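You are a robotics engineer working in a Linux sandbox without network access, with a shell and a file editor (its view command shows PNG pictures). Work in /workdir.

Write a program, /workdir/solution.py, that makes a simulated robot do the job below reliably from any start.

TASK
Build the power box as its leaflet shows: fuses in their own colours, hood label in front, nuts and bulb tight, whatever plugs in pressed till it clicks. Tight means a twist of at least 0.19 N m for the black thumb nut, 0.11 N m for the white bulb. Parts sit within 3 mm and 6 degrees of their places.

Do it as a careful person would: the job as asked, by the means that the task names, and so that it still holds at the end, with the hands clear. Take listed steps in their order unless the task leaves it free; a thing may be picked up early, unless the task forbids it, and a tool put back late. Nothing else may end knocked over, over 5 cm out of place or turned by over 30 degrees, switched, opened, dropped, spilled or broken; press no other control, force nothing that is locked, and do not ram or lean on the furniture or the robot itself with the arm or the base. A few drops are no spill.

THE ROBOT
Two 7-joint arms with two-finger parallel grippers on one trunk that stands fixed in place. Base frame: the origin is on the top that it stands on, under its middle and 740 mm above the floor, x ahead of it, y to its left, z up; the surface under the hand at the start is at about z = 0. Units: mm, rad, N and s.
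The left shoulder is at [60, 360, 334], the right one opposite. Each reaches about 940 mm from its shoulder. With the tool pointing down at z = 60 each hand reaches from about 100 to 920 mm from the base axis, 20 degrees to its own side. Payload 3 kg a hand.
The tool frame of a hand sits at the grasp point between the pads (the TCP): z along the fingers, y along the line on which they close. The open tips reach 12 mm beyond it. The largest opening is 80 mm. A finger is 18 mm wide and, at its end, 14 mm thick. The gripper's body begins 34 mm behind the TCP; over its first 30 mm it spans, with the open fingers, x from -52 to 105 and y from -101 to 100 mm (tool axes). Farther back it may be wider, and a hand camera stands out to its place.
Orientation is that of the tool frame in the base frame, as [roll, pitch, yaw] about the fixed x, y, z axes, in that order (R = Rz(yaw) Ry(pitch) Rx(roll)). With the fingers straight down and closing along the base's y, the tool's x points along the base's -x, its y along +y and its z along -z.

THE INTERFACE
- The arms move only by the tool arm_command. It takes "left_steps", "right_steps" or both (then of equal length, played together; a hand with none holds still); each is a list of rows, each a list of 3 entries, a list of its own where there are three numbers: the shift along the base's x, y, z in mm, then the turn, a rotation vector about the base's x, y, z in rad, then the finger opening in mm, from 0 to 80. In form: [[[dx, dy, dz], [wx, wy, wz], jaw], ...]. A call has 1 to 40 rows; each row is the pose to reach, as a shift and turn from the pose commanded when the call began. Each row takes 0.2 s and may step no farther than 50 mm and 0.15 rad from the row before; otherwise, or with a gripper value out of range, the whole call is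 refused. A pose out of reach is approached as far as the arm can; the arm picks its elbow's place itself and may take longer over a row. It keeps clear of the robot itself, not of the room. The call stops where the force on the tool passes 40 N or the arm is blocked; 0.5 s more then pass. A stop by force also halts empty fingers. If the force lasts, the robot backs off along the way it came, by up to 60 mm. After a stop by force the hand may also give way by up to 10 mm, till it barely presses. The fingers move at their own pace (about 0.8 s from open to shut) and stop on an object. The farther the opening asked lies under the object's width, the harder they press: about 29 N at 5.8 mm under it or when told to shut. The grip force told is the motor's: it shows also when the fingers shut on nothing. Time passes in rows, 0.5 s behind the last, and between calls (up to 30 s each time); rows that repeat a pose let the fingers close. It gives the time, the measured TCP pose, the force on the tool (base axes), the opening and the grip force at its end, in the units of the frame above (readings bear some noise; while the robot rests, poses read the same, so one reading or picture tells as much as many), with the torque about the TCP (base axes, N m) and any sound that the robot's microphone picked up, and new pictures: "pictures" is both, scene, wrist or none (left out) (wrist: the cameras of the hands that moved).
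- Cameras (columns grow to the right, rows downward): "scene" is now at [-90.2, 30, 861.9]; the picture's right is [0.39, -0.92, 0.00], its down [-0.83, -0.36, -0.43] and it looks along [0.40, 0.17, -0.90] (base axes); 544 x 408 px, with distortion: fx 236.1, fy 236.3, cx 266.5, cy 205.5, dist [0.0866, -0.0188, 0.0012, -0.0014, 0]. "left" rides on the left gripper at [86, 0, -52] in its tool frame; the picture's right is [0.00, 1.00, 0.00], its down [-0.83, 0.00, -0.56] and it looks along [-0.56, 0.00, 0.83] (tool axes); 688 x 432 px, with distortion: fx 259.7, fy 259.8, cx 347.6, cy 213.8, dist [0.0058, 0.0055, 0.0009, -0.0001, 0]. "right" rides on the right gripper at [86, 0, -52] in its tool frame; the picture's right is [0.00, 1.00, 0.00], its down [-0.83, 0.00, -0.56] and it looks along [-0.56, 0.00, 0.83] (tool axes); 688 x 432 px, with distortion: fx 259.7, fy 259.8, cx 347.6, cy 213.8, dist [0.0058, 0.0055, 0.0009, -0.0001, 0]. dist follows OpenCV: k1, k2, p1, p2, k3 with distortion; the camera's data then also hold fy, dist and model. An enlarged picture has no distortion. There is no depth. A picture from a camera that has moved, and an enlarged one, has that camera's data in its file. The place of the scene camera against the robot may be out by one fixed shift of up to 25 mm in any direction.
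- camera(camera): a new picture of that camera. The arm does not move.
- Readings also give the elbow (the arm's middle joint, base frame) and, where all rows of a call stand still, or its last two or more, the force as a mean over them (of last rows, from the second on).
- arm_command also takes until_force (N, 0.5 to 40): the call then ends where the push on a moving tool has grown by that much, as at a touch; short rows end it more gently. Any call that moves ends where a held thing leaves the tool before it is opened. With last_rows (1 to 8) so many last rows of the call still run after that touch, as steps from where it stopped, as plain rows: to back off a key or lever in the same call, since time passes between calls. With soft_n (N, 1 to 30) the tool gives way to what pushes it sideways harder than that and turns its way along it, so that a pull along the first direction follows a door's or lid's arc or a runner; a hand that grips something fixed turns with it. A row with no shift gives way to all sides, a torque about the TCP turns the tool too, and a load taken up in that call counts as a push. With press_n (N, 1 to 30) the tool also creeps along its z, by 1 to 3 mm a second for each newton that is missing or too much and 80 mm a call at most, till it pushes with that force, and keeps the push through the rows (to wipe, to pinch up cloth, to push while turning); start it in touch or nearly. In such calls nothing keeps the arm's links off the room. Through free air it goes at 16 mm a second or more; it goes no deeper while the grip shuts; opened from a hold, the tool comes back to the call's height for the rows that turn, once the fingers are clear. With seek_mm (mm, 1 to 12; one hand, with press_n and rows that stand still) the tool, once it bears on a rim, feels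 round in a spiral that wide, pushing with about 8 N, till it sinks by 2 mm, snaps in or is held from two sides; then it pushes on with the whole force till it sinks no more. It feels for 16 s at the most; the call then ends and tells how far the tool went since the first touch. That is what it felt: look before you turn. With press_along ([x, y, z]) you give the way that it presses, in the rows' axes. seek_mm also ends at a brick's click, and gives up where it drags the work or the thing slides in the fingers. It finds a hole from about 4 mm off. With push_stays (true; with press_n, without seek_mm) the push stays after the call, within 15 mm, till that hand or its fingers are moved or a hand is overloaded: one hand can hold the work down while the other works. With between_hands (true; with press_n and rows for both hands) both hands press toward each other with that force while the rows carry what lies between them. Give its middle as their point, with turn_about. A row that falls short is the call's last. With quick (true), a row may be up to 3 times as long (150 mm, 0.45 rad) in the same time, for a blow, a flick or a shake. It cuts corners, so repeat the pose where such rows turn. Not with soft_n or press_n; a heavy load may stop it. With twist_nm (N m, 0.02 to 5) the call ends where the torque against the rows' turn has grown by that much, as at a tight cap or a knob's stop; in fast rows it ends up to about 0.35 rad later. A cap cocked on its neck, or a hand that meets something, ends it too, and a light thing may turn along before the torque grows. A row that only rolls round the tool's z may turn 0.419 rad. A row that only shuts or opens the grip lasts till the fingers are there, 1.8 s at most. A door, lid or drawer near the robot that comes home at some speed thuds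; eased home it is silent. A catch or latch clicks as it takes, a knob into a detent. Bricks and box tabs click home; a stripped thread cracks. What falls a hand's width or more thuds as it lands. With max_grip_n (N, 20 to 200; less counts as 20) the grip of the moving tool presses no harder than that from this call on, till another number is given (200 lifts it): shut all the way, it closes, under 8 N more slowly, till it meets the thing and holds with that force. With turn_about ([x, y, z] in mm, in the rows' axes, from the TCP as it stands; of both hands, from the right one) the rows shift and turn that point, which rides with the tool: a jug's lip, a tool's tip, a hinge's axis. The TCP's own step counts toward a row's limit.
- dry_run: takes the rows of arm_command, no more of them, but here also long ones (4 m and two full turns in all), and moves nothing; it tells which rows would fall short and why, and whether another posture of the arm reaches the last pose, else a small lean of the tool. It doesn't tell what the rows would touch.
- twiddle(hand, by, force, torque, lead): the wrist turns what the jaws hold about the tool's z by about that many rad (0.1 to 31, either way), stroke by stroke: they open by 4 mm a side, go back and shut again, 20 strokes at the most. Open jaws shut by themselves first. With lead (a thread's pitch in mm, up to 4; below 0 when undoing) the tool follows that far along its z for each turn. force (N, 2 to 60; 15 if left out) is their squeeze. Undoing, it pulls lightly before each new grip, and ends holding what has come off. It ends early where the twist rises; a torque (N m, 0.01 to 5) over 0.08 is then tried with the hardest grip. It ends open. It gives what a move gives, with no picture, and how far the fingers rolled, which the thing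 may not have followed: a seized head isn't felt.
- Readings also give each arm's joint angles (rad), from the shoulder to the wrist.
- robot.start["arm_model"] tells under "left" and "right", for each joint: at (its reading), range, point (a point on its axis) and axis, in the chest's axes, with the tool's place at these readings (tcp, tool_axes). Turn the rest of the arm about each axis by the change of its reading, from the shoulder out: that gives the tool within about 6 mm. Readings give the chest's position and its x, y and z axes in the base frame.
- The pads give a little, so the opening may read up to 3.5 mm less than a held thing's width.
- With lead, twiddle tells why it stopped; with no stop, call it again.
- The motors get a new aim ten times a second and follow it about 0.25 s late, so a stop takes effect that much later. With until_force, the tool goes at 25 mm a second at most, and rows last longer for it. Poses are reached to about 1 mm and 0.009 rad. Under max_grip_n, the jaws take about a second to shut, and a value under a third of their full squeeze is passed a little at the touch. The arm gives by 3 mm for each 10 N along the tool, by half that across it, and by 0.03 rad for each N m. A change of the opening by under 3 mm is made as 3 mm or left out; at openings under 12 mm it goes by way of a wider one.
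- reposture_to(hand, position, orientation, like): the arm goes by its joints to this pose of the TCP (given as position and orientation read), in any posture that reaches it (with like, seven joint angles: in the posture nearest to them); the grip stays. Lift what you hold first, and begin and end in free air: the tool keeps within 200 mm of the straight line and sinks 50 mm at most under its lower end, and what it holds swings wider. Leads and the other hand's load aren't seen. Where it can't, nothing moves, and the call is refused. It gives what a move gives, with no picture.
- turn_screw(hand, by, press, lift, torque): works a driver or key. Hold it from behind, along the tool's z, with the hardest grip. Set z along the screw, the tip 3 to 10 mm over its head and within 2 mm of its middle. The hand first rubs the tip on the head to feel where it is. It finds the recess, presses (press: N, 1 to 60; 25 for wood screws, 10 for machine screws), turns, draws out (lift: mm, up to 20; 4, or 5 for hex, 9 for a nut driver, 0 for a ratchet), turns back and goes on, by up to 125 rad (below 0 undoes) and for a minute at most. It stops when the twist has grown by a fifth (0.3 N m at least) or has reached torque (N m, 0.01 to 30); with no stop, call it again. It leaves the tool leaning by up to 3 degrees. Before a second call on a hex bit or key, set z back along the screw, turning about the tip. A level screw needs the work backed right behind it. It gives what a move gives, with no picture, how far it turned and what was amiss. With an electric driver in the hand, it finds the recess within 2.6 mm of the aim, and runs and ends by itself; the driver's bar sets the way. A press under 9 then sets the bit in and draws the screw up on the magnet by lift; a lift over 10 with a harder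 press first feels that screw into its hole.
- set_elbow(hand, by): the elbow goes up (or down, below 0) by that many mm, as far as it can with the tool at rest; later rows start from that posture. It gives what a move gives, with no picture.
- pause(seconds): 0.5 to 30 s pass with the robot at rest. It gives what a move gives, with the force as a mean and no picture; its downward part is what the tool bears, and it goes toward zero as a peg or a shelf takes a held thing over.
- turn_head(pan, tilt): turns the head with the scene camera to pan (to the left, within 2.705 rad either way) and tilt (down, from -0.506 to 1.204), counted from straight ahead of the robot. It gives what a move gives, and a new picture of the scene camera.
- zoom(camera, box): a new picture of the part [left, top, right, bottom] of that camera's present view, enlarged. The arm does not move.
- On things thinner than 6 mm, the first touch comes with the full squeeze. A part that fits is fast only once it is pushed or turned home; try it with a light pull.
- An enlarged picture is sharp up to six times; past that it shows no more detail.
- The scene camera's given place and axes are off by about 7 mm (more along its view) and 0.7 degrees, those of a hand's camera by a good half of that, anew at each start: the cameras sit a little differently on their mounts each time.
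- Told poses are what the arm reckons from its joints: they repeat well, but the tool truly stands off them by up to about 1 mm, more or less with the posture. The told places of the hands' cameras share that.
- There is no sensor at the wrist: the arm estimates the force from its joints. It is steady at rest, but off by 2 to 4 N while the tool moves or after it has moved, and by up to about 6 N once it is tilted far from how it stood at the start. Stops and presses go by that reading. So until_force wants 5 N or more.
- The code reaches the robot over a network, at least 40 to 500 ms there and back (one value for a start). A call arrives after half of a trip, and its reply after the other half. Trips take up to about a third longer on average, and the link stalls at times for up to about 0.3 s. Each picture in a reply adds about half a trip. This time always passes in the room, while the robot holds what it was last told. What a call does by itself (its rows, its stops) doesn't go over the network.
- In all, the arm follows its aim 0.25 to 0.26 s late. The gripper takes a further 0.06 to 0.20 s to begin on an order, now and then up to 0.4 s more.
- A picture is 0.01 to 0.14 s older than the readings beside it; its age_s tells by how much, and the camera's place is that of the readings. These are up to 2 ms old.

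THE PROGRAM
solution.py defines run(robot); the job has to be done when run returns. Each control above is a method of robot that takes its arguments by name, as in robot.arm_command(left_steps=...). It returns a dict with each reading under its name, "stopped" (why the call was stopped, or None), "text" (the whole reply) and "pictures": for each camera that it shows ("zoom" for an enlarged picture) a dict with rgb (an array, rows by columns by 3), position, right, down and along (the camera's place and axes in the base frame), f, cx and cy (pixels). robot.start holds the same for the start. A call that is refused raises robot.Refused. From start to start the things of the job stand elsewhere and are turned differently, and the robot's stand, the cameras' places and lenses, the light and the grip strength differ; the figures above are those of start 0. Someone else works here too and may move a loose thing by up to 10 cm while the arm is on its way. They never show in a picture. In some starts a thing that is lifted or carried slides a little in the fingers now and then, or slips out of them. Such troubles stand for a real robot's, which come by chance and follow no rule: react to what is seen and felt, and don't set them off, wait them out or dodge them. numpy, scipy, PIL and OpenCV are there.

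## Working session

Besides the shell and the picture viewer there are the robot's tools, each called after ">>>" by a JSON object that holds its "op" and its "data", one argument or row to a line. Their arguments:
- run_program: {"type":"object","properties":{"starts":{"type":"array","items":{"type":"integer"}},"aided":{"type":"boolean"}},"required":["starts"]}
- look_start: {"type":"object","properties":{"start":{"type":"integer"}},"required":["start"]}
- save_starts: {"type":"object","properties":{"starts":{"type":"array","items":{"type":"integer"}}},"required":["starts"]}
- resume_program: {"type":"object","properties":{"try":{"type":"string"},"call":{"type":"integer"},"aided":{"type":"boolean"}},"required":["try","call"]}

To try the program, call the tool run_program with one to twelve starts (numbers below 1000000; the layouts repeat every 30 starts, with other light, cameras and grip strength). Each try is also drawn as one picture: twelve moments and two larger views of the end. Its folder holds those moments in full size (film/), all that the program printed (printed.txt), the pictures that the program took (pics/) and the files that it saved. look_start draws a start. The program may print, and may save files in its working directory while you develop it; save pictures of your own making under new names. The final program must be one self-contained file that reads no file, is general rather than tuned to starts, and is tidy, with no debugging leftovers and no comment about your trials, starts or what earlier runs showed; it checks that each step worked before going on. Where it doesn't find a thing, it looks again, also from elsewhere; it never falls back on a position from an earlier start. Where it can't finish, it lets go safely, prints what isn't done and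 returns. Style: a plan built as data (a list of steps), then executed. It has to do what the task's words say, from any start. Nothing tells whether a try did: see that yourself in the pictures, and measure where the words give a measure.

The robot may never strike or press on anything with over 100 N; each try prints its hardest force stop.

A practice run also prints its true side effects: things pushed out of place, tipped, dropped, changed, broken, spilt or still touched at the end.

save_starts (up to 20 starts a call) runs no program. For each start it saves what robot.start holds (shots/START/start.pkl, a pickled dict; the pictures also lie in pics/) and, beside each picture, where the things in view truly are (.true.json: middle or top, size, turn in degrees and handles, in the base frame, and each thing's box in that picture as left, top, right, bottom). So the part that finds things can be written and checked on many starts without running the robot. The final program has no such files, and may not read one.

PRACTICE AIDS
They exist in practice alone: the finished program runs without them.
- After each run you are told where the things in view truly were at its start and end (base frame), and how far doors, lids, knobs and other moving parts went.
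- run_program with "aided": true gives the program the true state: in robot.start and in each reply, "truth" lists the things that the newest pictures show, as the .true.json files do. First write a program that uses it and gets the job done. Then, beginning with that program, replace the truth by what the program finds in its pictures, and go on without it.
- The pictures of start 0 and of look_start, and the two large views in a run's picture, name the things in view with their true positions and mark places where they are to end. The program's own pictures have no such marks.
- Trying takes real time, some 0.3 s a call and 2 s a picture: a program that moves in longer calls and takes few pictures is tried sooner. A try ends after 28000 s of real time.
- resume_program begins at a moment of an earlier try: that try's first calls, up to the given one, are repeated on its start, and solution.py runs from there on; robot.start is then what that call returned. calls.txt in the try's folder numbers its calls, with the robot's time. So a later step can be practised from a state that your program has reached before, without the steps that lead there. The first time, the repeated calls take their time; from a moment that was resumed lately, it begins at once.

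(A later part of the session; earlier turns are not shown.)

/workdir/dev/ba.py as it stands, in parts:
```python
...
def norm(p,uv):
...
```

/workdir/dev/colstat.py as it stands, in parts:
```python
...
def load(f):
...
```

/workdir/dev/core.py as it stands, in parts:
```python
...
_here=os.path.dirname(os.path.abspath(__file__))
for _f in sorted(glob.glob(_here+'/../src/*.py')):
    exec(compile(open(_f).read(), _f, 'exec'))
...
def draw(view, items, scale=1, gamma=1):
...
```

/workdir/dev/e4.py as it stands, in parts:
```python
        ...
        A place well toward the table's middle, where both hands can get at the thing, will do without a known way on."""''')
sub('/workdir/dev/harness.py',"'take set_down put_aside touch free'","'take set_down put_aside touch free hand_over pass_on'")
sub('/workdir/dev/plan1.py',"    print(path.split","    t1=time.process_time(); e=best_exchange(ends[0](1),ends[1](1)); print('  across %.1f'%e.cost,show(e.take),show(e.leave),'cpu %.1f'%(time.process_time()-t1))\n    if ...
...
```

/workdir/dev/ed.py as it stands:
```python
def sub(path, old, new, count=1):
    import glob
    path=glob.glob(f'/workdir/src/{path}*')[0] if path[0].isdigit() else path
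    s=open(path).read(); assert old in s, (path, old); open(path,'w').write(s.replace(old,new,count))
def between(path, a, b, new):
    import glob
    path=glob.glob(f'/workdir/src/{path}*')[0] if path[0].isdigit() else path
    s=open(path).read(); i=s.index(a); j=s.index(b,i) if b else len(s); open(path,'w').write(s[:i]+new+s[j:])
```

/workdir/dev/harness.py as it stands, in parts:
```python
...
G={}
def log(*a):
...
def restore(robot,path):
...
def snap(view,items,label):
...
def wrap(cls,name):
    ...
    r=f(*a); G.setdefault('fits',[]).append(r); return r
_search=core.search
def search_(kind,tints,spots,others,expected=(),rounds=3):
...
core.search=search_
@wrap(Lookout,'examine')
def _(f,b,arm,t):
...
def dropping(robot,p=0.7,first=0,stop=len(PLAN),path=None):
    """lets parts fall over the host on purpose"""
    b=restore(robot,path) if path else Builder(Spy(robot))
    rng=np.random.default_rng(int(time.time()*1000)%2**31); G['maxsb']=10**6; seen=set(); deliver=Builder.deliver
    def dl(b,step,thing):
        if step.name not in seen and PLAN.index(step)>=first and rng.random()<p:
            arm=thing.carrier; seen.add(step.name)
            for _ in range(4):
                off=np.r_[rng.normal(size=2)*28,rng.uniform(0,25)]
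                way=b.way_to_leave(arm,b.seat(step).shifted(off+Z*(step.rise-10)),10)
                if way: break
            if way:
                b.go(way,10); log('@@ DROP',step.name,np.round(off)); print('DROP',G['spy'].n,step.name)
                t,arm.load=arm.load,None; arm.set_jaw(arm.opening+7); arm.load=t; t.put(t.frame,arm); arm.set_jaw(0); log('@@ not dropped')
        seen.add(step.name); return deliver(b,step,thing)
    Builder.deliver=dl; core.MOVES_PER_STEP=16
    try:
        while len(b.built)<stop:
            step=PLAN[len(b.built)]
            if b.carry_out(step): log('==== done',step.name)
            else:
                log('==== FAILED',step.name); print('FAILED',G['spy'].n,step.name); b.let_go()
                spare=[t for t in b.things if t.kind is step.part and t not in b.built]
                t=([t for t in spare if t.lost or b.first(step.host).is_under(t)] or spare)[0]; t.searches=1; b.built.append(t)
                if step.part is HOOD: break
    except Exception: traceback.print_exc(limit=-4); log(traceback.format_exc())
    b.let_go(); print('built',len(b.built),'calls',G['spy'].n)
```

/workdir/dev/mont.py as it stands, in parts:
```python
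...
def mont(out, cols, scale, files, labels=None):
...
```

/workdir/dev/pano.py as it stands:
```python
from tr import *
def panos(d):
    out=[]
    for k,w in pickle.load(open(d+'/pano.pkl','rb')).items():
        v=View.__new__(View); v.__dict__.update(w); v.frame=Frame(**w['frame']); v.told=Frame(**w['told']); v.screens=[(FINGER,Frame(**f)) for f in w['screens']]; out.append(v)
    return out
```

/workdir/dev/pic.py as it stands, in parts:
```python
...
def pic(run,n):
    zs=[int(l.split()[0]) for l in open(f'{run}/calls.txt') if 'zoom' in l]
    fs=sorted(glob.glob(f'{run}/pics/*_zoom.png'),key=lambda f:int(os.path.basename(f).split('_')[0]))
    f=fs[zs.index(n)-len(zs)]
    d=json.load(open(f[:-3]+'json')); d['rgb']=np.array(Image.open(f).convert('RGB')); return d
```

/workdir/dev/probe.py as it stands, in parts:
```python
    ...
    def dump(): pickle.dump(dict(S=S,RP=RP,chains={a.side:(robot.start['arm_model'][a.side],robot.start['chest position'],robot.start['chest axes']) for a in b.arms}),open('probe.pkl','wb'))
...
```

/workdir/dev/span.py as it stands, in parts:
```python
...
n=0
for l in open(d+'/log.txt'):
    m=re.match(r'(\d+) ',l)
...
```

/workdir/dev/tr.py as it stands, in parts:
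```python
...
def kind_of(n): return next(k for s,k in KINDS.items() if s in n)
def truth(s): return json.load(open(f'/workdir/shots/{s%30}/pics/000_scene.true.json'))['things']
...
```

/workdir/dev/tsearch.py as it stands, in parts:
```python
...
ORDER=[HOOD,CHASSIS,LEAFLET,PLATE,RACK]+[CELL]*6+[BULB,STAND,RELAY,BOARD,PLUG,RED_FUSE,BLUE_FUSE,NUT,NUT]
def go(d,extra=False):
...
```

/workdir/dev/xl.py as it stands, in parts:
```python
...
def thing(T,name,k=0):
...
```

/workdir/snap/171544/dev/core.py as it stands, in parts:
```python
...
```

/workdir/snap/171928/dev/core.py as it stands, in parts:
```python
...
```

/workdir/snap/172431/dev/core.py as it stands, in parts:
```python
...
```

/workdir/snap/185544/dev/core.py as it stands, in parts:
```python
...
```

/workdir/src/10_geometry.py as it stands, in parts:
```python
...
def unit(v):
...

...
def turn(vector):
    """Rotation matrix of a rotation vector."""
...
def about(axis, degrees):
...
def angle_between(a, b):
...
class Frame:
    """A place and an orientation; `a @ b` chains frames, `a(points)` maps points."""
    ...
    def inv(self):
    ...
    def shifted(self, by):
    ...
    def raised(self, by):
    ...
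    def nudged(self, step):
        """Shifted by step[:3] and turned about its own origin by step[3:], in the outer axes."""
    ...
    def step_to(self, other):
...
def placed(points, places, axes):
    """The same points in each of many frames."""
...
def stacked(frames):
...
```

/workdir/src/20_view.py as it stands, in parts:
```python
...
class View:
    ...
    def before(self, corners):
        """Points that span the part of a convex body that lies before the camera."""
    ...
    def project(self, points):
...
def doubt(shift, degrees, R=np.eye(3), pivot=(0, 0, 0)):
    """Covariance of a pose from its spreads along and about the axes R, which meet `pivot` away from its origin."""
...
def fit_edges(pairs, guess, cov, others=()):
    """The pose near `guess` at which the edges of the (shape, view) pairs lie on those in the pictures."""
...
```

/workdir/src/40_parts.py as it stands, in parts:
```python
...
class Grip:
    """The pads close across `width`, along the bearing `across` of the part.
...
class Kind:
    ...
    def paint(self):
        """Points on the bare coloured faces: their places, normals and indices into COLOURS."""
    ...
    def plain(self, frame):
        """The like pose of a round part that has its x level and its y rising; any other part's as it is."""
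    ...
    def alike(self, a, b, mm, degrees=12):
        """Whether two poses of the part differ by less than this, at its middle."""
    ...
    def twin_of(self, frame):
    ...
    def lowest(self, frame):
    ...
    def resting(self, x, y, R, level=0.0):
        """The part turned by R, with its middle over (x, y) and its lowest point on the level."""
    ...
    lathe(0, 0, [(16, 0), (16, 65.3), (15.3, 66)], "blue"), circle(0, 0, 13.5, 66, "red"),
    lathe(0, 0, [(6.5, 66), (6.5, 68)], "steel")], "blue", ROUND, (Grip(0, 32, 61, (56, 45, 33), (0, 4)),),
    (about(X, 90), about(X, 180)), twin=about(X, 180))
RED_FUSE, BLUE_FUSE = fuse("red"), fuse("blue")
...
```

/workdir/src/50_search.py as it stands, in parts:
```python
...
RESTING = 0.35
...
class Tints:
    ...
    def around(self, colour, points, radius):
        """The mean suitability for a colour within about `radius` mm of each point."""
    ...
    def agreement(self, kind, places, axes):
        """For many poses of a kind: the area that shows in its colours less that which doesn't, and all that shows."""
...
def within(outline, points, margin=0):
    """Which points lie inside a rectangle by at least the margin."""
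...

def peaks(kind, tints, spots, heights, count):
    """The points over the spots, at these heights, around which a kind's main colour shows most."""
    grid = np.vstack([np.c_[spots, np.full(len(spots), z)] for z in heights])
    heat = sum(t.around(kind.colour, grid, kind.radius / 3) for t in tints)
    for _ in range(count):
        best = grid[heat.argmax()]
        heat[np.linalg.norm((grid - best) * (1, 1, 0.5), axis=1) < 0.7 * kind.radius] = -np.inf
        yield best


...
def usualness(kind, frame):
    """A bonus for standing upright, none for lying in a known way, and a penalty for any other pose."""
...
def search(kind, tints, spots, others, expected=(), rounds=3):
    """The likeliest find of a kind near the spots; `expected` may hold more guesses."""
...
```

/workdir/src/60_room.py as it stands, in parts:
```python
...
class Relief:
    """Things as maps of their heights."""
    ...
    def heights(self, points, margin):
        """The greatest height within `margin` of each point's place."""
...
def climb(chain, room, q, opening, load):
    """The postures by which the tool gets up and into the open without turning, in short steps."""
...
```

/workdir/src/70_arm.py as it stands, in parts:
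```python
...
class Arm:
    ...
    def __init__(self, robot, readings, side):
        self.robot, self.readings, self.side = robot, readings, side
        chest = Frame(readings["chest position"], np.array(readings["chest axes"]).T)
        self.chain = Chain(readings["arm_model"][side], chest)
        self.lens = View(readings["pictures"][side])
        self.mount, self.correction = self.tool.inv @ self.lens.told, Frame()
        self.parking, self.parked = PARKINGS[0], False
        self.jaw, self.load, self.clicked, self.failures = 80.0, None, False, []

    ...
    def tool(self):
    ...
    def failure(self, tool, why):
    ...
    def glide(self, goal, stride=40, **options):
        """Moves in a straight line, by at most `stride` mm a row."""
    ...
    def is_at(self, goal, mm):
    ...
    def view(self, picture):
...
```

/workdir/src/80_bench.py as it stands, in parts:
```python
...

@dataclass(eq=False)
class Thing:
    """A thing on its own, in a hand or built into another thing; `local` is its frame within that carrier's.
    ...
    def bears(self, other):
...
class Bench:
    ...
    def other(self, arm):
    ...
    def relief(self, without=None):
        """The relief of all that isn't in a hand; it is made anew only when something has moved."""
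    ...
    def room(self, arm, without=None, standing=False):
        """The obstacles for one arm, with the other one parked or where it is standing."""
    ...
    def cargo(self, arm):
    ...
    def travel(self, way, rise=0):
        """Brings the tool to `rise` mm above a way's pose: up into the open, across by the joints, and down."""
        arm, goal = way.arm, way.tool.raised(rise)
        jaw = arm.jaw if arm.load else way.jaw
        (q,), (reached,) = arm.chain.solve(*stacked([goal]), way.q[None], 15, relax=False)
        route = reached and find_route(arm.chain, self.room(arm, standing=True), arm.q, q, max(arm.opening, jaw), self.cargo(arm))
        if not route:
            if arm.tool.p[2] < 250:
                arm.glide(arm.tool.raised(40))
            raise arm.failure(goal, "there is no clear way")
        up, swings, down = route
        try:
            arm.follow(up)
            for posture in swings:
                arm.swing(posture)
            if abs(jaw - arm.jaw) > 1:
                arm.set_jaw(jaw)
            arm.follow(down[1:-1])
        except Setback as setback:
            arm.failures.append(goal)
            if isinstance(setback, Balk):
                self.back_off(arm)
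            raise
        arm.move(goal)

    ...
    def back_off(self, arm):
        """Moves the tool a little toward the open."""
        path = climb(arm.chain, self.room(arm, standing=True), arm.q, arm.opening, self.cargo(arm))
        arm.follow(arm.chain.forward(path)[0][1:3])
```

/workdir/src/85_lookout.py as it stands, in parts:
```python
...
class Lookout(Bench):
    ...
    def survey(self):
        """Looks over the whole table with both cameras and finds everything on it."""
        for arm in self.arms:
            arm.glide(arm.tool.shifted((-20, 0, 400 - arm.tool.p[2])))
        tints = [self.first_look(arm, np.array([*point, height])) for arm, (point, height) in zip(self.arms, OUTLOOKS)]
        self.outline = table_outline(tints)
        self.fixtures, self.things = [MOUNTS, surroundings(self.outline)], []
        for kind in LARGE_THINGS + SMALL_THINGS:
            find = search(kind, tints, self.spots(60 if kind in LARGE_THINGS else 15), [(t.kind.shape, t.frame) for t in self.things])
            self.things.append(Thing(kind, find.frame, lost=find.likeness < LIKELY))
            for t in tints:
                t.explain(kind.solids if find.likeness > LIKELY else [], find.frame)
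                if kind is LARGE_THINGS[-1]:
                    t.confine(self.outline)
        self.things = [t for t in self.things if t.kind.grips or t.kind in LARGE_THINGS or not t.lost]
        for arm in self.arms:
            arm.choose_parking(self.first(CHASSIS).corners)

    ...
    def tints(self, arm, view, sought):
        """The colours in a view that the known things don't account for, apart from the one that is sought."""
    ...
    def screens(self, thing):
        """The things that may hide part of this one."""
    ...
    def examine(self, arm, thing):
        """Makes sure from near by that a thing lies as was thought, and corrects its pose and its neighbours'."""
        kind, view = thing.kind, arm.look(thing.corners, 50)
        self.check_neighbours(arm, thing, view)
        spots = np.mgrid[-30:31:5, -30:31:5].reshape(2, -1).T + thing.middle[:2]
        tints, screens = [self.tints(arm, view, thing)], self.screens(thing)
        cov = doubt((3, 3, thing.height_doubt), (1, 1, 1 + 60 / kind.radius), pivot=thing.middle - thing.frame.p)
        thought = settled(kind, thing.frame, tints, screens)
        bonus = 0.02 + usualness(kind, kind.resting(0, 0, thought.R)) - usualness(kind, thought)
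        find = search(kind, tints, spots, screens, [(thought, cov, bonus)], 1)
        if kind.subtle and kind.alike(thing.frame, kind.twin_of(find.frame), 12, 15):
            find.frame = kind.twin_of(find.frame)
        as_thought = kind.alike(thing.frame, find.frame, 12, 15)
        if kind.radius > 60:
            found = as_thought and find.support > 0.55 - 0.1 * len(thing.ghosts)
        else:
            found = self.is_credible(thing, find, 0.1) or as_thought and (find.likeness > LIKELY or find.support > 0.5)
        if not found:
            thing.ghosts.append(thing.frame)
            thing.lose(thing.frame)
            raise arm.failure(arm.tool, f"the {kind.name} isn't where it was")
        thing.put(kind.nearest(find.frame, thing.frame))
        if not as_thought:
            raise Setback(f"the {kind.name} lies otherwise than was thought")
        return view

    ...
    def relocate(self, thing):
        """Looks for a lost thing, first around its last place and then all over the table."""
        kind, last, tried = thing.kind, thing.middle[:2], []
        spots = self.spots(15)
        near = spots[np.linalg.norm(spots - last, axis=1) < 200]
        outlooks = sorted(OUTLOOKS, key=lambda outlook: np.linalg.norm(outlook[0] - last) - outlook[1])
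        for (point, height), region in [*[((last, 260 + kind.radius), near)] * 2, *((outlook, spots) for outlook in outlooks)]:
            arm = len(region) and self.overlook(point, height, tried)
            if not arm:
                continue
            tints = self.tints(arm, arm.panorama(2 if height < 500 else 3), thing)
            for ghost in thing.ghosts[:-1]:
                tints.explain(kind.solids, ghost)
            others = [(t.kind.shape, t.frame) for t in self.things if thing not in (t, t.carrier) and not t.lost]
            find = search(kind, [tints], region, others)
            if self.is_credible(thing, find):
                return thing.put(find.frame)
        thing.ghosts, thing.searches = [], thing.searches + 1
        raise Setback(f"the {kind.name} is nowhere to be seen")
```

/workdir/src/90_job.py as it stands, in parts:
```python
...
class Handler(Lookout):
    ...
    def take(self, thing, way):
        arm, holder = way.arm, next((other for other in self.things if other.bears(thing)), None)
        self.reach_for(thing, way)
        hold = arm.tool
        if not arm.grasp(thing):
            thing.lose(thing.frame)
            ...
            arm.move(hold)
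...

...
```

```bash
cd /workdir && rm -rf src_051 && cp -r src src_051 && python - <<'E'
s=open('src/50_search.py').read()
head=s[:s.index('def peaks(')]
head+='''def usualness(kind, frame, floor=0):
    """A bonus for standing upright on the table or in a holder, none for resting in a known way, a penalty for any other pose."""
    slopes = np.abs(np.arccos(np.clip([R[2, 2] for R in (frame.R, np.eye(3), *kind.lying)], -1, 1)))
    like = np.abs(slopes[1:] - slopes[0]) < 0.09
    rests = np.abs(kind.lowest(frame) - np.array([0, kind.perch, floor])) < max(2, kind.radius / 35)
    return 0.08 if like[0] and rests[:2].any() else 0.0 if like.any() and rests.any() else -0.08


@dataclass
class Find:
    """A pose, how much its edges and all of it look like the thing (1 at best), and the edges and area that it explains."""
    frame: Frame
    support: float
    likeness: float
    evidence: np.ndarray
    bonus: float


def likeliest(finds):
    most = 1 + np.abs([find.evidence for find in finds]).max(0)
    return max(finds, key=lambda find: 0.5 * find.likeness + 0.35 * (find.evidence / most).sum() + find.bonus)


class Search:
    """A search for a kind of thing in some views, among others (shape, frame) that may hide it or hold it up."""

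    def __init__(self, kind, tints, others):
        self.kind, self.tints, self.others, self.relief = kind, tints, others, Relief(others)

    def floor(self, points):
        return self.relief.heights(points, 0)

    def area(self, places, axes):
        return sum(t.agreement(self.kind, places, axes)[0] for t in self.tints)

    def peaks(self, spots, heights, count):
        """The points over the spots, at these heights, around which the main colour shows most."""
        kind, grid = self.kind, np.vstack([np.c_[spots, np.broadcast_to(z, len(spots))] for z in heights])
        heat = sum(t.around(kind.colour, grid, kind.radius / 3) for t in self.tints)
        for _ in range(count):
            best = grid[heat.argmax()]
            heat[np.linalg.norm((grid - best) * (1, 1, 0.5), axis=1) < 0.7 * kind.radius] = -np.inf
            yield best

    def colour_pose(self, hearts, turns, lift, free=(0, 0, 1)):
        """The pose that covers the colours best, sought from each of the places with each of the turns.

        It turns only about the `free` axes; `lift` tells from its heart and its skin how far it has to rise."""
        def best_of(hearts, axes):
            places, shape = (hearts - axes @ kind.heart).reshape(-1, 3), axes.shape[:2]
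            rise = lift(hearts.reshape(-1, 3), placed(kind.skin, places, axes.reshape(-1, 3, 3)))[:, None] * Z
            scores = self.area(places + rise, axes.reshape(-1, 3, 3)).reshape(shape)
            best = np.arange(len(scores)), scores.argmax(1)
            return (hearts + rise.reshape(*shape, 3))[best], axes[best], scores[best]

        kind, rng = self.kind, np.random.default_rng(0)
        hearts, axes = np.broadcast_arrays(np.array(list(hearts))[:, None, :, None], np.array(turns))
        hearts, axes, scores = best_of(hearts[..., 0], axes)
        for size, keep in zip(np.geomspace(2, 0.06, 14), (12, 8, 6, 4, 3, 3, 2, 2, 2, 2, 2, 2, 2, 2)):
            top = np.argsort(-scores)[:keep]
            steps = rng.normal(size=(len(top), 50, 6)) * np.linspace(0, size, 50)[:, None]
            spins = Rotation.from_rotvec(steps[..., 3:].reshape(-1, 3) * free * 0.3).as_matrix().reshape(len(top), 50, 3, 3)
            hearts, axes, scores = best_of(hearts[top, None] + steps[..., :3] * kind.radius / 4, spins @ axes[top, None])
        best = scores.argmax()
        return Frame(hearts[best] - axes[best] @ kind.heart, axes[best])

    def onto_table(self, hearts, skins):
        low = skins[..., 2].min(1)
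        return np.clip(low, 0, self.kind.perch) - low

    def onto_floor(self, hearts, skins):
        return self.floor(hearts) - skins[..., 2].min(1)

    def into_touch(self, hearts, skins):
        """The rise after which a pose neither floats nor is sunk in, but for a few points that may be in a hole."""
        gaps = np.sort(skins[..., 2] - self.floor(skins))
        return np.maximum(np.clip(0, -gaps[:, gaps.shape[1] // 5], 3 - gaps[:, 0]), -skins[..., 2].min(1))

    def quarter_turns(self, pose):
        """The pose, and those of its quarter turns about the vertical that the colours can't tell from it."""
        heart, kept = pose(self.kind.heart), []
        poses = [Frame(heart, about(Z, yaw)) @ pose.shifted(-heart) for yaw in (0, 180, 90, 270)]
        areas = self.area(*stacked(poses))
        for turned, area in zip(poses, areas):
            if not kept or (area > 0.7 * areas[0] and not any(self.kind.alike(turned, other, 7) for other in kept)):
                kept.append(self.kind.plain(turned))
        return kept

    def settled(self, pose):
        """An upright pose, slid along the line of sight until it stands on the table or in a holder that is near."""
        kind, held = self.kind, any(shape.gaps(frame.inv([(*pose.p[:2], 5)]))[0] < 0 for shape, frame in self.others)
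        sight, drop = pose(kind.middle) - np.mean([t.view.frame.p for t in self.tints], 0), pose.p[2] - kind.perch * held
        return pose.shifted(-sight * drop / sight[2]) if pose.R[2, 2] > 0.99 and abs(drop) < kind.perch + 2 else pose

    def lain(self, pose):
        """A pose that is nearly one of lying on a floor, made exactly so; any other is only kept out of the table."""
        kind, floor = self.kind, self.floor(pose(self.kind.heart))
        for R, spin in itertools.product(kind.lying, kind.spins[:1 if kind.symmetry == ROUND else None]):
            up = kind.plain(pose).R @ (R @ spin.R)[2]
            if angle_between(up, Z) < 9 and abs(kind.lowest(pose) - floor) < 4:
                return kind.resting(*pose(kind.middle)[:2], turn(np.cross(up, Z)) @ pose.R, floor)
        return pose.raised(max(0, -1.5 - kind.lowest(pose)))

    def guesses(self, spots):
        """Poses worth a closer look, each with its doubt."""
        kind, floors, shift = self.kind, self.floor(spots), 2 + self.kind.radius / 60
        stances, turns = (np.eye(3), *kind.lying), np.array([about(Z, yaw) for yaw in np.arange(0, 360, 12)])
        cov = doubt((shift, shift, RESTING), (0.5 + kind.shaky, 0.5 + kind.shaky, 1 + 60 * shift / kind.radius))
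        pose = self.colour_pose(self.peaks(spots, [kind.heart[2] + kind.perch / 2], 5), turns, self.onto_table)
        yield from ((self.settled(turned), cov) for turned in self.quarter_turns(pose))
        if kind.grips:
            for R in stances[not floors.any():]:
                hearts = self.peaks(spots, [floors + kind.resting(0, 0, R)(kind.heart)[2]], 5)
                yield from ((turned, cov) for turned in self.quarter_turns(self.colour_pose(hearts, turns @ R, self.onto_floor)))
            hearts = self.peaks(spots, np.arange(10, floors.max() + 70, 14), 4)
            yield kind.plain(self.colour_pose(hearts, np.vstack([turns @ R for R in stances]), self.into_touch, 1)), doubt(shift, 5)

    def plausibility(self, frame):
        """How usual a pose is, less a penalty if it floats or is sunk into other things, other than into a holder."""
        kind, heart = self.kind, frame(self.kind.heart)
        perched = kind.perch and frame.R[2, 2] > 0.95 and abs(frame.p[2] - kind.perch) < 4 and heart[2] > self.floor(heart)
        amiss = 0 if perched else abs(self.into_touch(heart[None], frame(kind.skin)[None])[0])
        return usualness(kind, frame, self.floor(heart)) - min(amiss / 50, 0.25)

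    def appraise(self, pose, cov, bonus=0.0):
        """Fits a pose to each view by itself, as the cameras don't quite agree."""
        kind = self.kind
        fits = [fit_edges([(kind.shape, t.view)], pose, cov, self.others) for t in self.tints]
        area, shown = sum(np.ravel(t.agreement(kind, *stacked([fit.frame]))) for t, fit in zip(self.tints, fits))
        found, length = np.array([fit.support * fit.shown for fit in fits]) + 1e-6, sum(fit.shown for fit in fits)
        frame = pose.nudged(np.average([pose.step_to(fit.frame) for fit in fits], 0, found))
        support = found.sum() / max(length, 25)
        likeness = 0.5 * support + 0.5 * area / max(shown, 0.12 * len(kind.paint[0]))
        return Find(frame, support, likeness, np.array([found.sum() - 0.3 * length, area]), bonus + self.plausibility(frame))

    def near(self, spots, expected=(), rounds=3):
        """The likeliest find near the spots; `expected` may hold more guesses."""
        kind, finds = self.kind, [self.appraise(*guess) for guess in (*expected, *self.guesses(spots))]
        best = likeliest(finds)
        if kind.twin is not None:
            best = likeliest([*finds, self.appraise(kind.twin_of(best.frame), doubt(1 + kind.radius / 60, 1))])
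        if kind.grips and best.support < 0.55:
            best = likeliest([best, self.appraise(best.frame, doubt(4, 5, pivot=best.frame.R @ kind.middle))])
        best.frame = self.lain(best.frame)
        spots = spots[np.linalg.norm(spots - best.frame(kind.heart)[:2], axis=1) > 40]
        if best.likeness > 0.55 or rounds == 1 or len(spots) == 0:
            return best
        return max(best, self.near(spots, (), rounds - 1), key=lambda find: find.likeness + find.bonus)
'''
open('src/50_search.py','w').write(head)
import sys; sys.path.insert(0,'dev')
from ed import *
sub('85','''find = search(kind, tints, self.spots(60 if kind in LARGE_THINGS else 15), [(t.kind.shape, t.frame) for t in self.things])''',
'''search = Search(kind, tints, [(t.kind.shape, t.frame) for t in self.things if not t.lost])
            find = search.near(self.spots(60 if kind in LARGE_THINGS else 15))''')
sub('85','''        tints, screens = [self.tints(arm, view, thing)], self.screens(thing)
''','''        search = Search(kind, [self.tints(arm, view, thing)], self.screens(thing))
''')
sub('85','settled(kind, thing.frame, tints, screens)','search.settled(thing.frame)')
sub('85','search(kind, tints, spots, screens, [(thought, cov, bonus)], 1)','search.near(spots, [(thought, cov, bonus)], 1)')
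sub('85','search(kind, [tints], region, others)','Search(kind, [tints], others).near(region)')
sub('40','(Grip(0, 32, 61, (56, 45, 33), (0, 4)),),\n    (about(X, 90), about(X, 180)), twin=about(X, 180))','(Grip(0, 32, 61, (56, 45, 33, 21, 9), (0, 4)),),\n    (about(X, 90), about(X, 180)), 14, twin=about(X, 180))')
sub('90','''next((other for other in self.things if other.bears(thing)), None)''','''next((other for other in self.things if other.kind is RACK and other.bears(thing)), None)''')
between('80','''        if not route:
''','''        up, swings, down = route''','''        if not route:
            self.back_off(arm)
            raise arm.failure(goal, "there is no clear way")
''') if 0 else None
E
grep -n "def between" -A8 dev/ed.py; cat dev/tsearch.py; grep -n "class Shape" -A12 src/10_geometry.py; grep -n "perch" src/*.py | grep -v "^src/50"
```

```text
5:def between(path, a, b, new):
6-    import glob
7-    path=glob.glob(f'/workdir/src/{path}*')[0] if path[0].isdigit() else path
8-    s=open(path).read(); i=s.index(a); j=s.index(b,i) if b else len(s); open(path,'w').write(s[:i]+new+s[j:])
from pano import *
import time
ORDER=[HOOD,CHASSIS,LEAFLET,PLATE,RACK]+[CELL]*6+[BULB,STAND,RELAY,BOARD,PLUG,RED_FUSE,BLUE_FUSE,NUT,NUT]
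def go(d,extra=False):
    s=int(d.split('start')[1]); V=panos(d); t0=time.time()
    tints=[Tints(v,table_colour(v)) for v in V]; out=table_outline(tints)
    for t in tints: t.explain(MOUNTS.solids+COLUMNS,Frame())
    spots=np.mgrid[-60:800:6,-1000:1000:6].reshape(2,-1).T; spots=spots[within(out,spots)]
    found=[]; T=truth(s); txt=[]
    for k in ORDER+([CELL,NUT,PLUG,RED_FUSE,BLUE_FUSE,BULB,BOARD,RELAY,STAND] if extra else []):
        if k is PLATE:
            for t in tints: t.confine(out)
        fd=search(k,tints,spots[within(out,spots,60 if k is LEAFLET else 15)],[(a.shape,b) for a,b in found],rounds=3 if len(found)<len(ORDER) else 1); f,sc=fd.frame,fd.likeness
        if len(found)>=len(ORDER):
            if sc>.3: txt.append('x%s %.2f@%d,%d'%(k.name[:5],sc,*f.p[:2]))
            continue
        found.append((k,f)); os.makedirs('lay',exist_ok=True); pickle.dump((out,[(k.name,f.p,f.R) for k,f in found]),open(f'lay/{s%30}.pkl','wb'))
        for t in tints: t.explain(k.solids,f)
        c=[t for t in T if kind_of(t['name']) is k]; e=''
        if c and not(k is CELL and len(c)<6 and min(np.linalg.norm(t['centre']-f(k.middle)) for t in c)>40):
            t=min(c,key=lambda t:np.linalg.norm(t['centre']-f(k.middle))); d_=np.linalg.norm(t['centre']-f(k.middle)); tl=angle_between(f.R[:,2],Z)
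            dy=(f.yaw-t['yaw']+180/k.symmetry)%(360/k.symmetry)-180/k.symmetry if k is not RELAY and k.symmetry<24 and tl<30 else 0
            if d_>7 or abs(tl-t['tilt'])>7 or abs(dy)>5: e='!(%.0fmm tilt %.0f/%.0f yaw %.0f)'%(d_,tl,t['tilt'],dy)
        txt.append('%s%d%s'%(k.name[:2],100*sc,e)+('@%d,%d,%d'%(*f.p[:2],f.yaw) if k is LEAFLET else ''))
    print(s,'%.0fs'%(time.time()-t0),' '.join(txt),flush=True)
    return V,found
if __name__=='__main__':
    ims=[]
    for d in sys.argv[1:]:
        V,found=go(glob.glob('/workdir/runs/0[0-2]*_start'+d+'/pano.pkl')[-1][:-9],False); ims+=[draw(v,[(k.shape,f) for k,f in found])[50:1150] for v in V]
    if len(sys.argv)<4: mont('v/a.png',2,.45,ims[:4])
167:class Shape:
168-    """Solids in one frame, with points sampled along all their edges."""
169-
170-    def __init__(self, solids, spacing=1.5):
171-        self.solids, self.bodies = solids, []
172-        ends, normals, owner, count = [], [], [], 0
173-        for index, solid in enumerate(solids):
174-            m, n = solid.rings.shape[:2]
175-            ids = count + np.arange(m * n).reshape(m, n)
176-            count += m * n
177-            sides, top, planes = solid.faces()
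178-            if not solid.mark:
179-                middle = solid.rings.mean((0, 1))
src/40_parts.py:71:    `perch` is how high it stands in its holder, and a `shaky` one is better put down lying.
src/40_parts.py:79:    perch: float = 0
src/40_parts.py:210:    (Grip(90, 14, 130, (129,), (0, 4)), Grip(0, 69.5, 130, (129,), (0, 4))), perch=14, twin=about(Z, 180))
```

```bash
cd /workdir && python - <<'E'
import sys; sys.path.insert(0,'dev')
from ed import *
between('50','    def onto_table(','    def onto_floor(','''    def standing(self, points):
        """The level of an upright thing at each place: in a holder if there is anything, else on the table."""
        return self.kind.perch * (self.floor(points) > 0)

    def into_place(self, hearts, skins):
        return self.standing(hearts) - skins[..., 2].min(1)

''')
between('50','    def settled(','    def lain(','''    def settled(self, pose):
        """An upright pose, slid along the line of sight until it stands on the table or in a holder, if that isn't far."""
        sight, drop = pose(self.kind.middle) - self.tints[0].view.frame.p, pose.p[2] - self.standing(pose.p)
        return pose.shifted(-sight * drop / sight[2]) if pose.R[2, 2] > 0.99 and abs(drop) < 8 else pose

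''')
between('50','        pose = self.colour_pose(self.peaks(spots, [kind.heart[2]','    def plausibility','''        options = [(np.eye(3), self.standing(spots), self.into_place)]
        options += [(R, floors, self.onto_floor) for R in stances[not floors.any():] if kind.grips]
        for R, levels, lift in options:
            hearts = self.peaks(spots, [levels + kind.resting(0, 0, R)(kind.heart)[2]], 5)
            yield from ((turned, cov) for turned in self.quarter_turns(self.colour_pose(hearts, turns @ R, lift)))
        if kind.grips:
            hearts = self.peaks(spots, np.arange(10, min(floors.max(), 120) + 70, 14), 4)
            yield kind.plain(self.colour_pose(hearts, np.vstack([turns @ R for R in stances]), self.into_touch, 1)), doubt(shift, 5)

''')
between('80','''        if not route:
''','''        up, swings, down = route''','''        if not route:
            self.back_off(arm)
            raise arm.failure(goal, "there is no clear way")
''')
sub('80','''            if isinstance(setback, Balk):
                self.back_off(arm)
''','''            if isinstance(setback, Balk) or arm.is_at(start, 10):
                self.back_off(arm)
''')
sub('80','''        arm, goal = way.arm, way.tool.raised(rise)
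''','''        arm, start, goal = way.arm, way.arm.tool, way.tool.raised(rise)
''')
between('80','''        """Moves the tool a little toward the open."""''',None,'''        """Moves the tool a little toward the open; where the arm can't go that way, it feels for another."""
        start, rng = arm.tool, np.random.default_rng(len(arm.failures))
        path = climb(arm.chain, self.room(arm, standing=True), arm.q, arm.opening, self.cargo(arm))
        way_out = start.shifted(40 * (Z if start.p[2] < 280 else unit(OPEN_AIR - start.p)))
        arm.glide(arm.chain.pose(path[:3][-1]) if len(path) > 1 else way_out)
        if arm.is_at(start, 6):
            arm.glide(start.shifted(20 * unit(Z + rng.normal(size=3))), until_force=6)
''')
sub('80','''@dataclass(eq=False)
class Thing:''','''OPEN_AIR = (430, 0, 400)


@dataclass(eq=False)
class Thing:''')
s=open('dev/tsearch.py').read()
s=s.replace("fd=search(k,tints,spots[within(out,spots,60 if k is LEAFLET else 15)],[(a.shape,b) for a,b in found],rounds=3 if len(found)<len(ORDER) else 1)","sp=spots[within(out,spots,60 if k is LEAFLET else 15)]; ot=[(a.shape,b) for a,b in found]; fd=Search(k,tints,ot).near(sp) if 'Search' in globals() else search(k,tints,sp,ot)")
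s=s.replace("os.makedirs('lay',exist_ok=True); pickle.dump((out,[(k.name,f.p,f.R) for k,f in found]),open(f'lay/{s%30}.pkl','wb'))","pass")
s=s.replace("txt.append('%s%d%s'%(k.name[:2],100*sc,e)+('@%d,%d,%d'%(*f.p[:2],f.yaw) if k is LEAFLET else ''))","\n        if e or sc<.42: txt.append('%s%d%s'%(k.name[:4],100*sc,e))")
s=s.replace("ORDER=[HOOD,CHASSIS,LEAFLET,PLATE,RACK]+[CELL]*6+[BULB,STAND,RELAY,BOARD,PLUG,RED_FUSE,BLUE_FUSE,NUT,NUT]","ORDER=LARGE_THINGS+SMALL_THINGS")
open('dev/tsearch.py','w').write(s)
s=open('dev/core.py').read()
s=s.replace("_here+'/../src/*.py'","_here+'/../'+os.environ.get('SRC','src')+'/*.py'")
open('dev/core.py','w').write(s)
s=open('dev/harness.py').read()
a=s.index("_search=core.search"); b=s.index("@wrap(Lookout,'examine')")
s=s[:a]+'''@wrap(Search,'near')
def _(f,se,spots,expected=(),rounds=3):
    top=not G.get('in'); G['in']=True; kind=se.kind
    try: r=f(se,spots,expected,rounds)
    finally: G['in']=not top
    if top:
        log('   search',kind.name,'%.2f'%r.likeness,'s%.2f'%r.support,'b%.2f'%r.bonus,r.frame)
        if len(se.tints)==1: snap(se.tints[0].view,[(kind.shape,r.frame)],'search_'+kind.name)
    return r
core.print=lambda *a:None
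'''+s[b:]
s=s.replace("print('DROP',G['spy'].n,step.name)","pass").replace("core.MOVES_PER_STEP=16","core.MOVES_PER_STEP=22")
open('dev/harness.py','w').write(s)
E
cd dev; nproc; L=$(ls -d ../runs/0[0-2]*/pano.pkl | sed 's/.*start//; s/\/.*//' | sort -un); echo $L; (for s in $L; do echo $s; done) | OMP_NUM_THREADS=1 xargs -P 8 -I{} python tsearch.py {} 2>&1 | sort -n > v/new.txt; (for s in $L; do echo $s; done) | SRC=src_051 OMP_NUM_THREADS=1 xargs -P 8 -I{} python tsearch.py {} 2>&1 | sort -n > v/old.txt; paste -d'|' v/old.txt v/new.txt | cut -c1-220
```

```text
2
7 21 31 32 34 44 48 53 59 60 63 65 66 68 69 70 71 72 73 75
Still running in the background as job /tmp/bash_jobs.1000/8219f3440407 (pid 13527).
```

```bash
cd /workdir && cat /tmp/bash_jobs.1000/8219f3440407/stdout | tail -22 | cut -c1-200
```

```text
2
7 21 31 32 34 44 48 53 59 60 63 65 66 68 69 70 71 72 73 75
7 113s bulb83!(9mm tilt 21/0 yaw 0)|7 128s char8!(576mm tilt 1/3 yaw 11)
21 100s cell71!(3mm tilt 180/0 yaw 0)|21 123s cell67!(3mm tilt 180/0 yaw 0)
31 94s plug72!(11mm tilt 86/86 yaw 0)|31 117s 
32 145s |32 179s 
34 114s |34 144s 
44 111s |44 139s 
48 95s |48 121s 
53 102s char32!(12mm tilt 10/3 yaw -1)|53 132s 
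59 118s |59 151s 
60 100s |60 119s 
63 111s bulb41|63 137s bulb41
65 100s |65 131s 
66 119s bulb31|66 133s bulb33
68 98s |68 116s 
69 113s |69 125s 
70 106s bulb41|70 119s 
71 69s |71 82s 
72 69s |72 73s 
73 60s |73 62s 
75 59s |75 70s 
```

```bash
cd /workdir/dev && cat > t12.py <<'E'
from tsearch import *
import core
_n=Search.near; _a=Search.appraise
def ap(se,*a):
    r=_a(se,*a)
    if se.kind.name==sys.argv[2]: print('  ',a[0],'->',r.frame,'%.2f s%.2f b%.2f'%(r.likeness,r.support,r.bonus),r.evidence)
    return r
Search.appraise=ap
d=glob.glob('/workdir/runs/0[0-2]*_start'+sys.argv[1]+'/pano.pkl')[-1][:-9]
print([t for t in truth(int(sys.argv[1])) if kind_of(t['name']) and kind_of(t['name']).name in (sys.argv[2],'rack')])
V,found=go(d); print([(k.name,f) for k,f in found if k is RACK])
E
python t12.py 7 "charger board" | cut -c1-200 | head -30
```

```text
[{'name': 'charger board', 'centre': [451.0, -415.0, 34.0], 'size': [10.0, 48.0, 58.0], 'yaw': -90.0, 'tilt': 3, 'foot_top_z': [5.0, 63.0], 'box': [341, 168, 347, 182]}]
   [ -74.3 -179.3    0. ] [103.3   0.    0. ] -> [ -76.3 -180.8    0. ] [101.7  -0.   -0.3] 0.11 s0.22 b0.08 [-3.25  0.  ]
   [ -72.9 -167.4    0. ] [99.2  0.   0. ] -> [ -74.  -167.9    0. ] [99.   0.  -0.2] 0.09 s0.18 b0.08 [-7.22  0.  ]
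   [-106.2 -181.5    1. ] [ 3.7 84.  -0. ] -> [-105.9 -181.7    1. ] [-3.2 84.2 -2.4] 0.15 s0.29 b-0.00 [-4.17  0.27]
   [ -90.1 -206.3   23.7] [82.8  0.  90. ] -> [ -89.8 -206.4   23.7] [82.2  0.  90.1] 0.04 s0.06 b-0.00 [-78.98   0.24]
   [ -74.6 -163.3   13.2] [27.7 54.  58.9] -> [ -74.9 -162.2   12.5] [29.8 56.5 60.9] 0.12 s0.26 b-0.08 [-15.92  -0.59]
   [ -76.3 -180.8    0. ] [101.7  -0.   -0.3] -> [ -75.  -182.2    0.1] [100.7   0.9  -0.9] 0.09 s0.18 b0.07 [-2.09  0.  ]
   [ -74.3 -179.3    0. ] [103.3   0.    0. ] -> [ -76.3 -180.8    0. ] [101.7  -0.   -0.3] 0.11 s0.22 b0.08 [-3.25  0.  ]
   [ -72.9 -167.4    0. ] [99.2  0.   0. ] -> [ -74.  -167.9    0. ] [99.   0.  -0.2] 0.09 s0.18 b0.08 [-7.22  0.  ]
   [-106.2 -181.5    1. ] [ 3.7 84.  -0. ] -> [-105.9 -181.7    1. ] [-3.2 84.2 -2.4] 0.15 s0.29 b-0.00 [-4.17  0.27]
   [ -90.1 -206.3   23.7] [82.8  0.  90. ] -> [ -89.8 -206.4   23.7] [82.2  0.  90.1] 0.04 s0.06 b-0.00 [-78.98   0.24]
   [ -74.6 -163.3   13.2] [27.7 54.  58.9] -> [ -74.9 -162.2   12.5] [29.8 56.5 60.9] 0.12 s0.26 b-0.08 [-15.92  -0.59]
   [ -76.3 -180.8    0. ] [101.7  -0.   -0.3] -> [ -75.  -182.2    0.1] [100.7   0.9  -0.9] 0.09 s0.18 b0.07 [-2.09  0.  ]
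   [ -74.3 -179.3    0. ] [103.3   0.    0. ] -> [ -76.3 -180.8    0. ] [101.7  -0.   -0.3] 0.11 s0.22 b0.08 [-3.25  0.  ]
   [ -72.9 -167.4    0. ] [99.2  0.   0. ] -> [ -74.  -167.9    0. ] [99.   0.  -0.2] 0.09 s0.18 b0.08 [-7.22  0.  ]
   [-106.2 -181.5    1. ] [ 3.7 84.  -0. ] -> [-105.9 -181.7    1. ] [-3.2 84.2 -2.4] 0.15 s0.29 b-0.00 [-4.17  0.27]
   [ -90.1 -206.3   23.7] [82.8  0.  90. ] -> [ -89.8 -206.4   23.7] [82.2  0.  90.1] 0.04 s0.06 b-0.00 [-78.98   0.24]
   [ -74.6 -163.3   13.2] [27.7 54.  58.9] -> [ -74.9 -162.2   12.5] [29.8 56.5 60.9] 0.12 s0.26 b-0.08 [-15.92  -0.59]
   [ -76.3 -180.8    0. ] [101.7  -0.   -0.3] -> [ -75.  -182.2    0.1] [100.7   0.9  -0.9] 0.09 s0.18 b0.07 [-2.09  0.  ]
7 30s char8!(576mm tilt 1/3 yaw 11)
[('rack', [ 451.4 -356.1   -0. ] [-90.1   0.    0. ])]
```

```bash
cd /workdir/dev && cat > t13.py <<'E'
from tsearch import *
_c=Search.colour_pose
def cp(se,hearts,turns,lift,free=(0,0,1)):
    hearts=list(hearts); r=_c(se,hearts,turns,lift,free)
    if se.kind is BOARD and lift==se.into_place:
        print(np.round(hearts),r,se.area(*stacked([r])))
        for h in hearts: p=_c(se,[h],turns,lift,free); print(p,se.area(*stacked([p])))
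        T=Frame((451,-415,5),about(Z,-90)); print('true',se.area(*stacked([T.shifted((0,d,0)) for d in range(-6,7)]))); 
        cv2.imwrite('v/a.png',np.hstack([cv2.resize(draw(t.view,[(BOARD.shape,T)],1)[v-40:v+40,u-40:u+40],None,fx=4,fy=4) for t in se.tints[1:] for u,v in [t.view.project(T.p[None]+30*Z)[0].astype(int)]])); os._exit(0)
    return r
Search.colour_pose=cp
go(glob.glob('/workdir/runs/0[0-2]*_start7/pano.pkl')[-1][:-9])
E
python -u t13.py
```

```text
[[  12.  182.   57.]
 [   0. -172.   57.]
 [   0. -202.   57.]
 [  18.  134.   57.]
 [   0. -232.   57.]] [ -74.3 -179.3    0. ] [103.3   0.    0. ] [0.]
[ -9.5 262.5   0. ] [93.  0.  0.] [-6.72]
[ -70.2 -177.7    0. ] [64.3  0.   0. ] [0.]
[ -72.2 -171.2    0. ] [70.3  0.   0. ] [0.]
[-60.2 146.7   0. ] [106.6   0.    0. ] [-2.6]
[ -43.6 -262.2    0. ] [89.5  0.   0. ] [-2.27]
true [ -7.02  -3.34  -0.73  -3.03  -6.1   -9.22 -10.46  -0.46   8.45   7.9    3.33  -1.9   -8.02]
```

```bash
cd /workdir && python - <<'E'
import sys; sys.path.insert(0,'dev')
from ed import *
sub('50','''        self.kind, self.tints, self.others, self.relief = kind, tints, others, Relief(others)
''','''        self.kind, self.tints, self.others = kind, tints, others
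        self.relief, self.tried = Relief(others), []
''')
sub('50','''            yield best

''','''            self.tried.append(best)
            yield best

''')
sub('50','''        spots = spots[np.linalg.norm(spots - best.frame(kind.heart)[:2], axis=1) > 40]
''','''        spots = spots[np.linalg.norm(spots[:, None] - np.array(self.tried)[:, :2], axis=2).min(1) > 25]
''')
E
cd dev; (for s in 7 53 63 66 70 21; do echo $s; done) | OMP_NUM_THREADS=1 xargs -P 2 -I{} python tsearch.py {} 2>&1; grep -l "ex_" *.py; ls ../runs/052_start10 | grep -c ex_; ls ../runs/052_start10/pics | head -3;  cat ../runs/052_start10/pics/$(ls ../runs/052_start10/pics | grep zoom.json | sed -n 50p)
```

```text
7 30s 
53 31s 
63 32s bulb41
66 32s bulb35
21 28s cell67!(3mm tilt 180/0 yaw 0)
70 32s 
harness.py
121
000_left.json
000_left.png
000_right.json
{"position": [411.6, 294.4, 590.4], "right": [0.7135, 0.7006, -0.0069], "down": [0.7006, -0.7135, -0.0001], "along": [-0.0051, -0.0048, -1.0], "f": 751.9, "cx": 354.2, "cy": 616.9, "age_s": 0.099}
```

```bash
cd /workdir/dev && cat > t14.py <<'E'
"""replays examine: t14.py run:call ..."""
from harness import *
import harness
from PIL import Image
class Fake:
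    def __init__(s,d,n):
        calls=[int(l.split()[0]) for l in open(d+'/calls.txt') if l.split()[-1]=='zoom']
        s.files=[f for c,f in zip(calls,sorted(glob.glob(d+'/pics/*_zoom.png'),key=lambda f:int(os.path.basename(f).split('_')[0]))) if c>n]
    def zoom(s,**k):
        f=s.files.pop(0); return {'pictures':{'zoom':dict(json.load(open(f[:-3]+'json')),rgb=np.array(Image.open(f).convert('RGB')))}}
def replay(d,n):
    b=restore(None,f'{d}/ex_{n:04d}.pkl'); m=0
    for l in open(d+'/log.txt'):
        w=l.split()
        if w and w[0]=='examine' and m<=n: last=w
        if w and w[0].isdigit(): m=int(w[0])
        if m>n: break
    arm=b.arms[last[1]=='right']; t=b.things[int(last[2])]; arm.robot=Fake(d,n); before=t.frame; out={}
    near=Search.near
    def nr(se,*a):
        out['f']=near(se,*a); out['v']=se.tints[0].view; return out['f']
    Search.near=nr
    try: b.examine(arm,t); msg='ok'
    except Setback as e: msg=str(e)[4:]
    finally: Search.near=near
    if 'f' not in out: print(n,msg); return None
    f=out['f']; print(d[-7:],n,t.kind.name[:6],np.round(before.p),'->',f.frame,'%.2f s%.2f b%.2f'%(f.likeness,f.support,f.bonus),msg[-12:])
    im=draw(out['v'],[(t.kind.shape,f.frame)],1,.7); return im
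if __name__=='__main__':
    ims=[];labs=[]
    for a in sys.argv[1:]:
        d,ns=a.split(':'); d='/workdir/runs/'+d; have=sorted(int(f[-8:-4]) for f in glob.glob(d+'/ex_*.pkl'))
        for n in ns.split(','):
            n=min(h for h in have if h>=int(n)); im=replay(d,n)
            if im is not None: ims.append(im); labs.append(f'{d[-2:]}:{n}')
    if os.path.exists('v/a.png'): os.remove('v/a.png')
    mont('v/a.png',4,.45,ims,labs)
E
python t14.py 052_start10:239,281,2024 052_start12:603,1071 052_start17:803,1134 052_start22:1055 052_start26:614,765,880,1054 052_start28:418 052_start8:743,941 052_start9:682 2>&1 | sed 's/\. /  /g; s/  */ /g'
```

```text
start10 241 cell [324 220 19.] -> [277.3 183.1 48.4] [-94.9 -0.1 -90 ] 0.77 s0.55 b0.00 was thought
start10 282 cell [398 178 48.] -> [342.2 180.4 48.4] [-90.6 -0 90 ] 0.79 s0.64 b0.00 was thought
start10 2026 thumb [299 148 93.] -> [300.7 119.4 28.2] [-179.2 0 90 ] 0.31 s0.36 b0.00 where it was
start12 605 red fu [215 121 22.] -> [236.5 122.3 35.1] [-90.2 0 90 ] 0.56 s0.40 b-0.01 was thought
start12 1107 charge [126 136 7.] -> [43.9 11.7 21.2] [169.7 -4.7 55.8] 0.32 s0.63 b-0.08 where it was
start17 805 relay [315 127 22.] -> [314.9 127.7 20.7] [-89.2 0 0.1] -0.02 s0.95 b0.10 ok
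start17 1136 thumb [314 318 93.] -> [312.4 347.9 28.3] [ 0.5 0 90 ] 0.31 s0.48 b0.00 where it was
start22 1057 thumb [278 290 91.] -> [279.5 300 35.4] [ -9.5 0 -85 ] 0.31 s0.71 b-0.08 where it was
start26 616 red fu [302 188 22.] -> [280.2 201.3 35.2] [62.3 0 90 ] 0.58 s0.50 b0.00 was thought
start26 767 blue f [228 227 21.] -> [224.2 229.2 21.6] [62.2 -0.1 -0.3] 0.65 s0.54 b0.05 ok
start26 882 relay [264 207 23.] -> [338.5 239.3 28.9] [-124.2 90 0 ] 0.51 s0.49 b0.00 was thought
start26 1062 charge [355 258 1.] -> [354.2 257.5 1 ] [59.9 84 -0 ] 0.49 s0.57 b-0.08 ok
start28 420 red fu [294 65 21.] -> [292 67.8 21.8] [ 2.7 0 -0 ] 0.61 s0.53 b0.06 ok
_start8 745 blue f [269 239 22.] -> [263.9 219.5 35.6] [15.8 -0 90 ] 0.88 s0.81 b-0.08 was thought
_start8 943 charge [320 209 19.] -> [314.6 165.9 39 ] [-165.9 -0 90 ] 0.27 s0.40 b0.00 where it was
_start9 684 blue f [282 44 22.] -> [275.8 57.9 26.8] [174.7 -4.8 83.6] 0.68 s0.63 b-0.08 was thought
```

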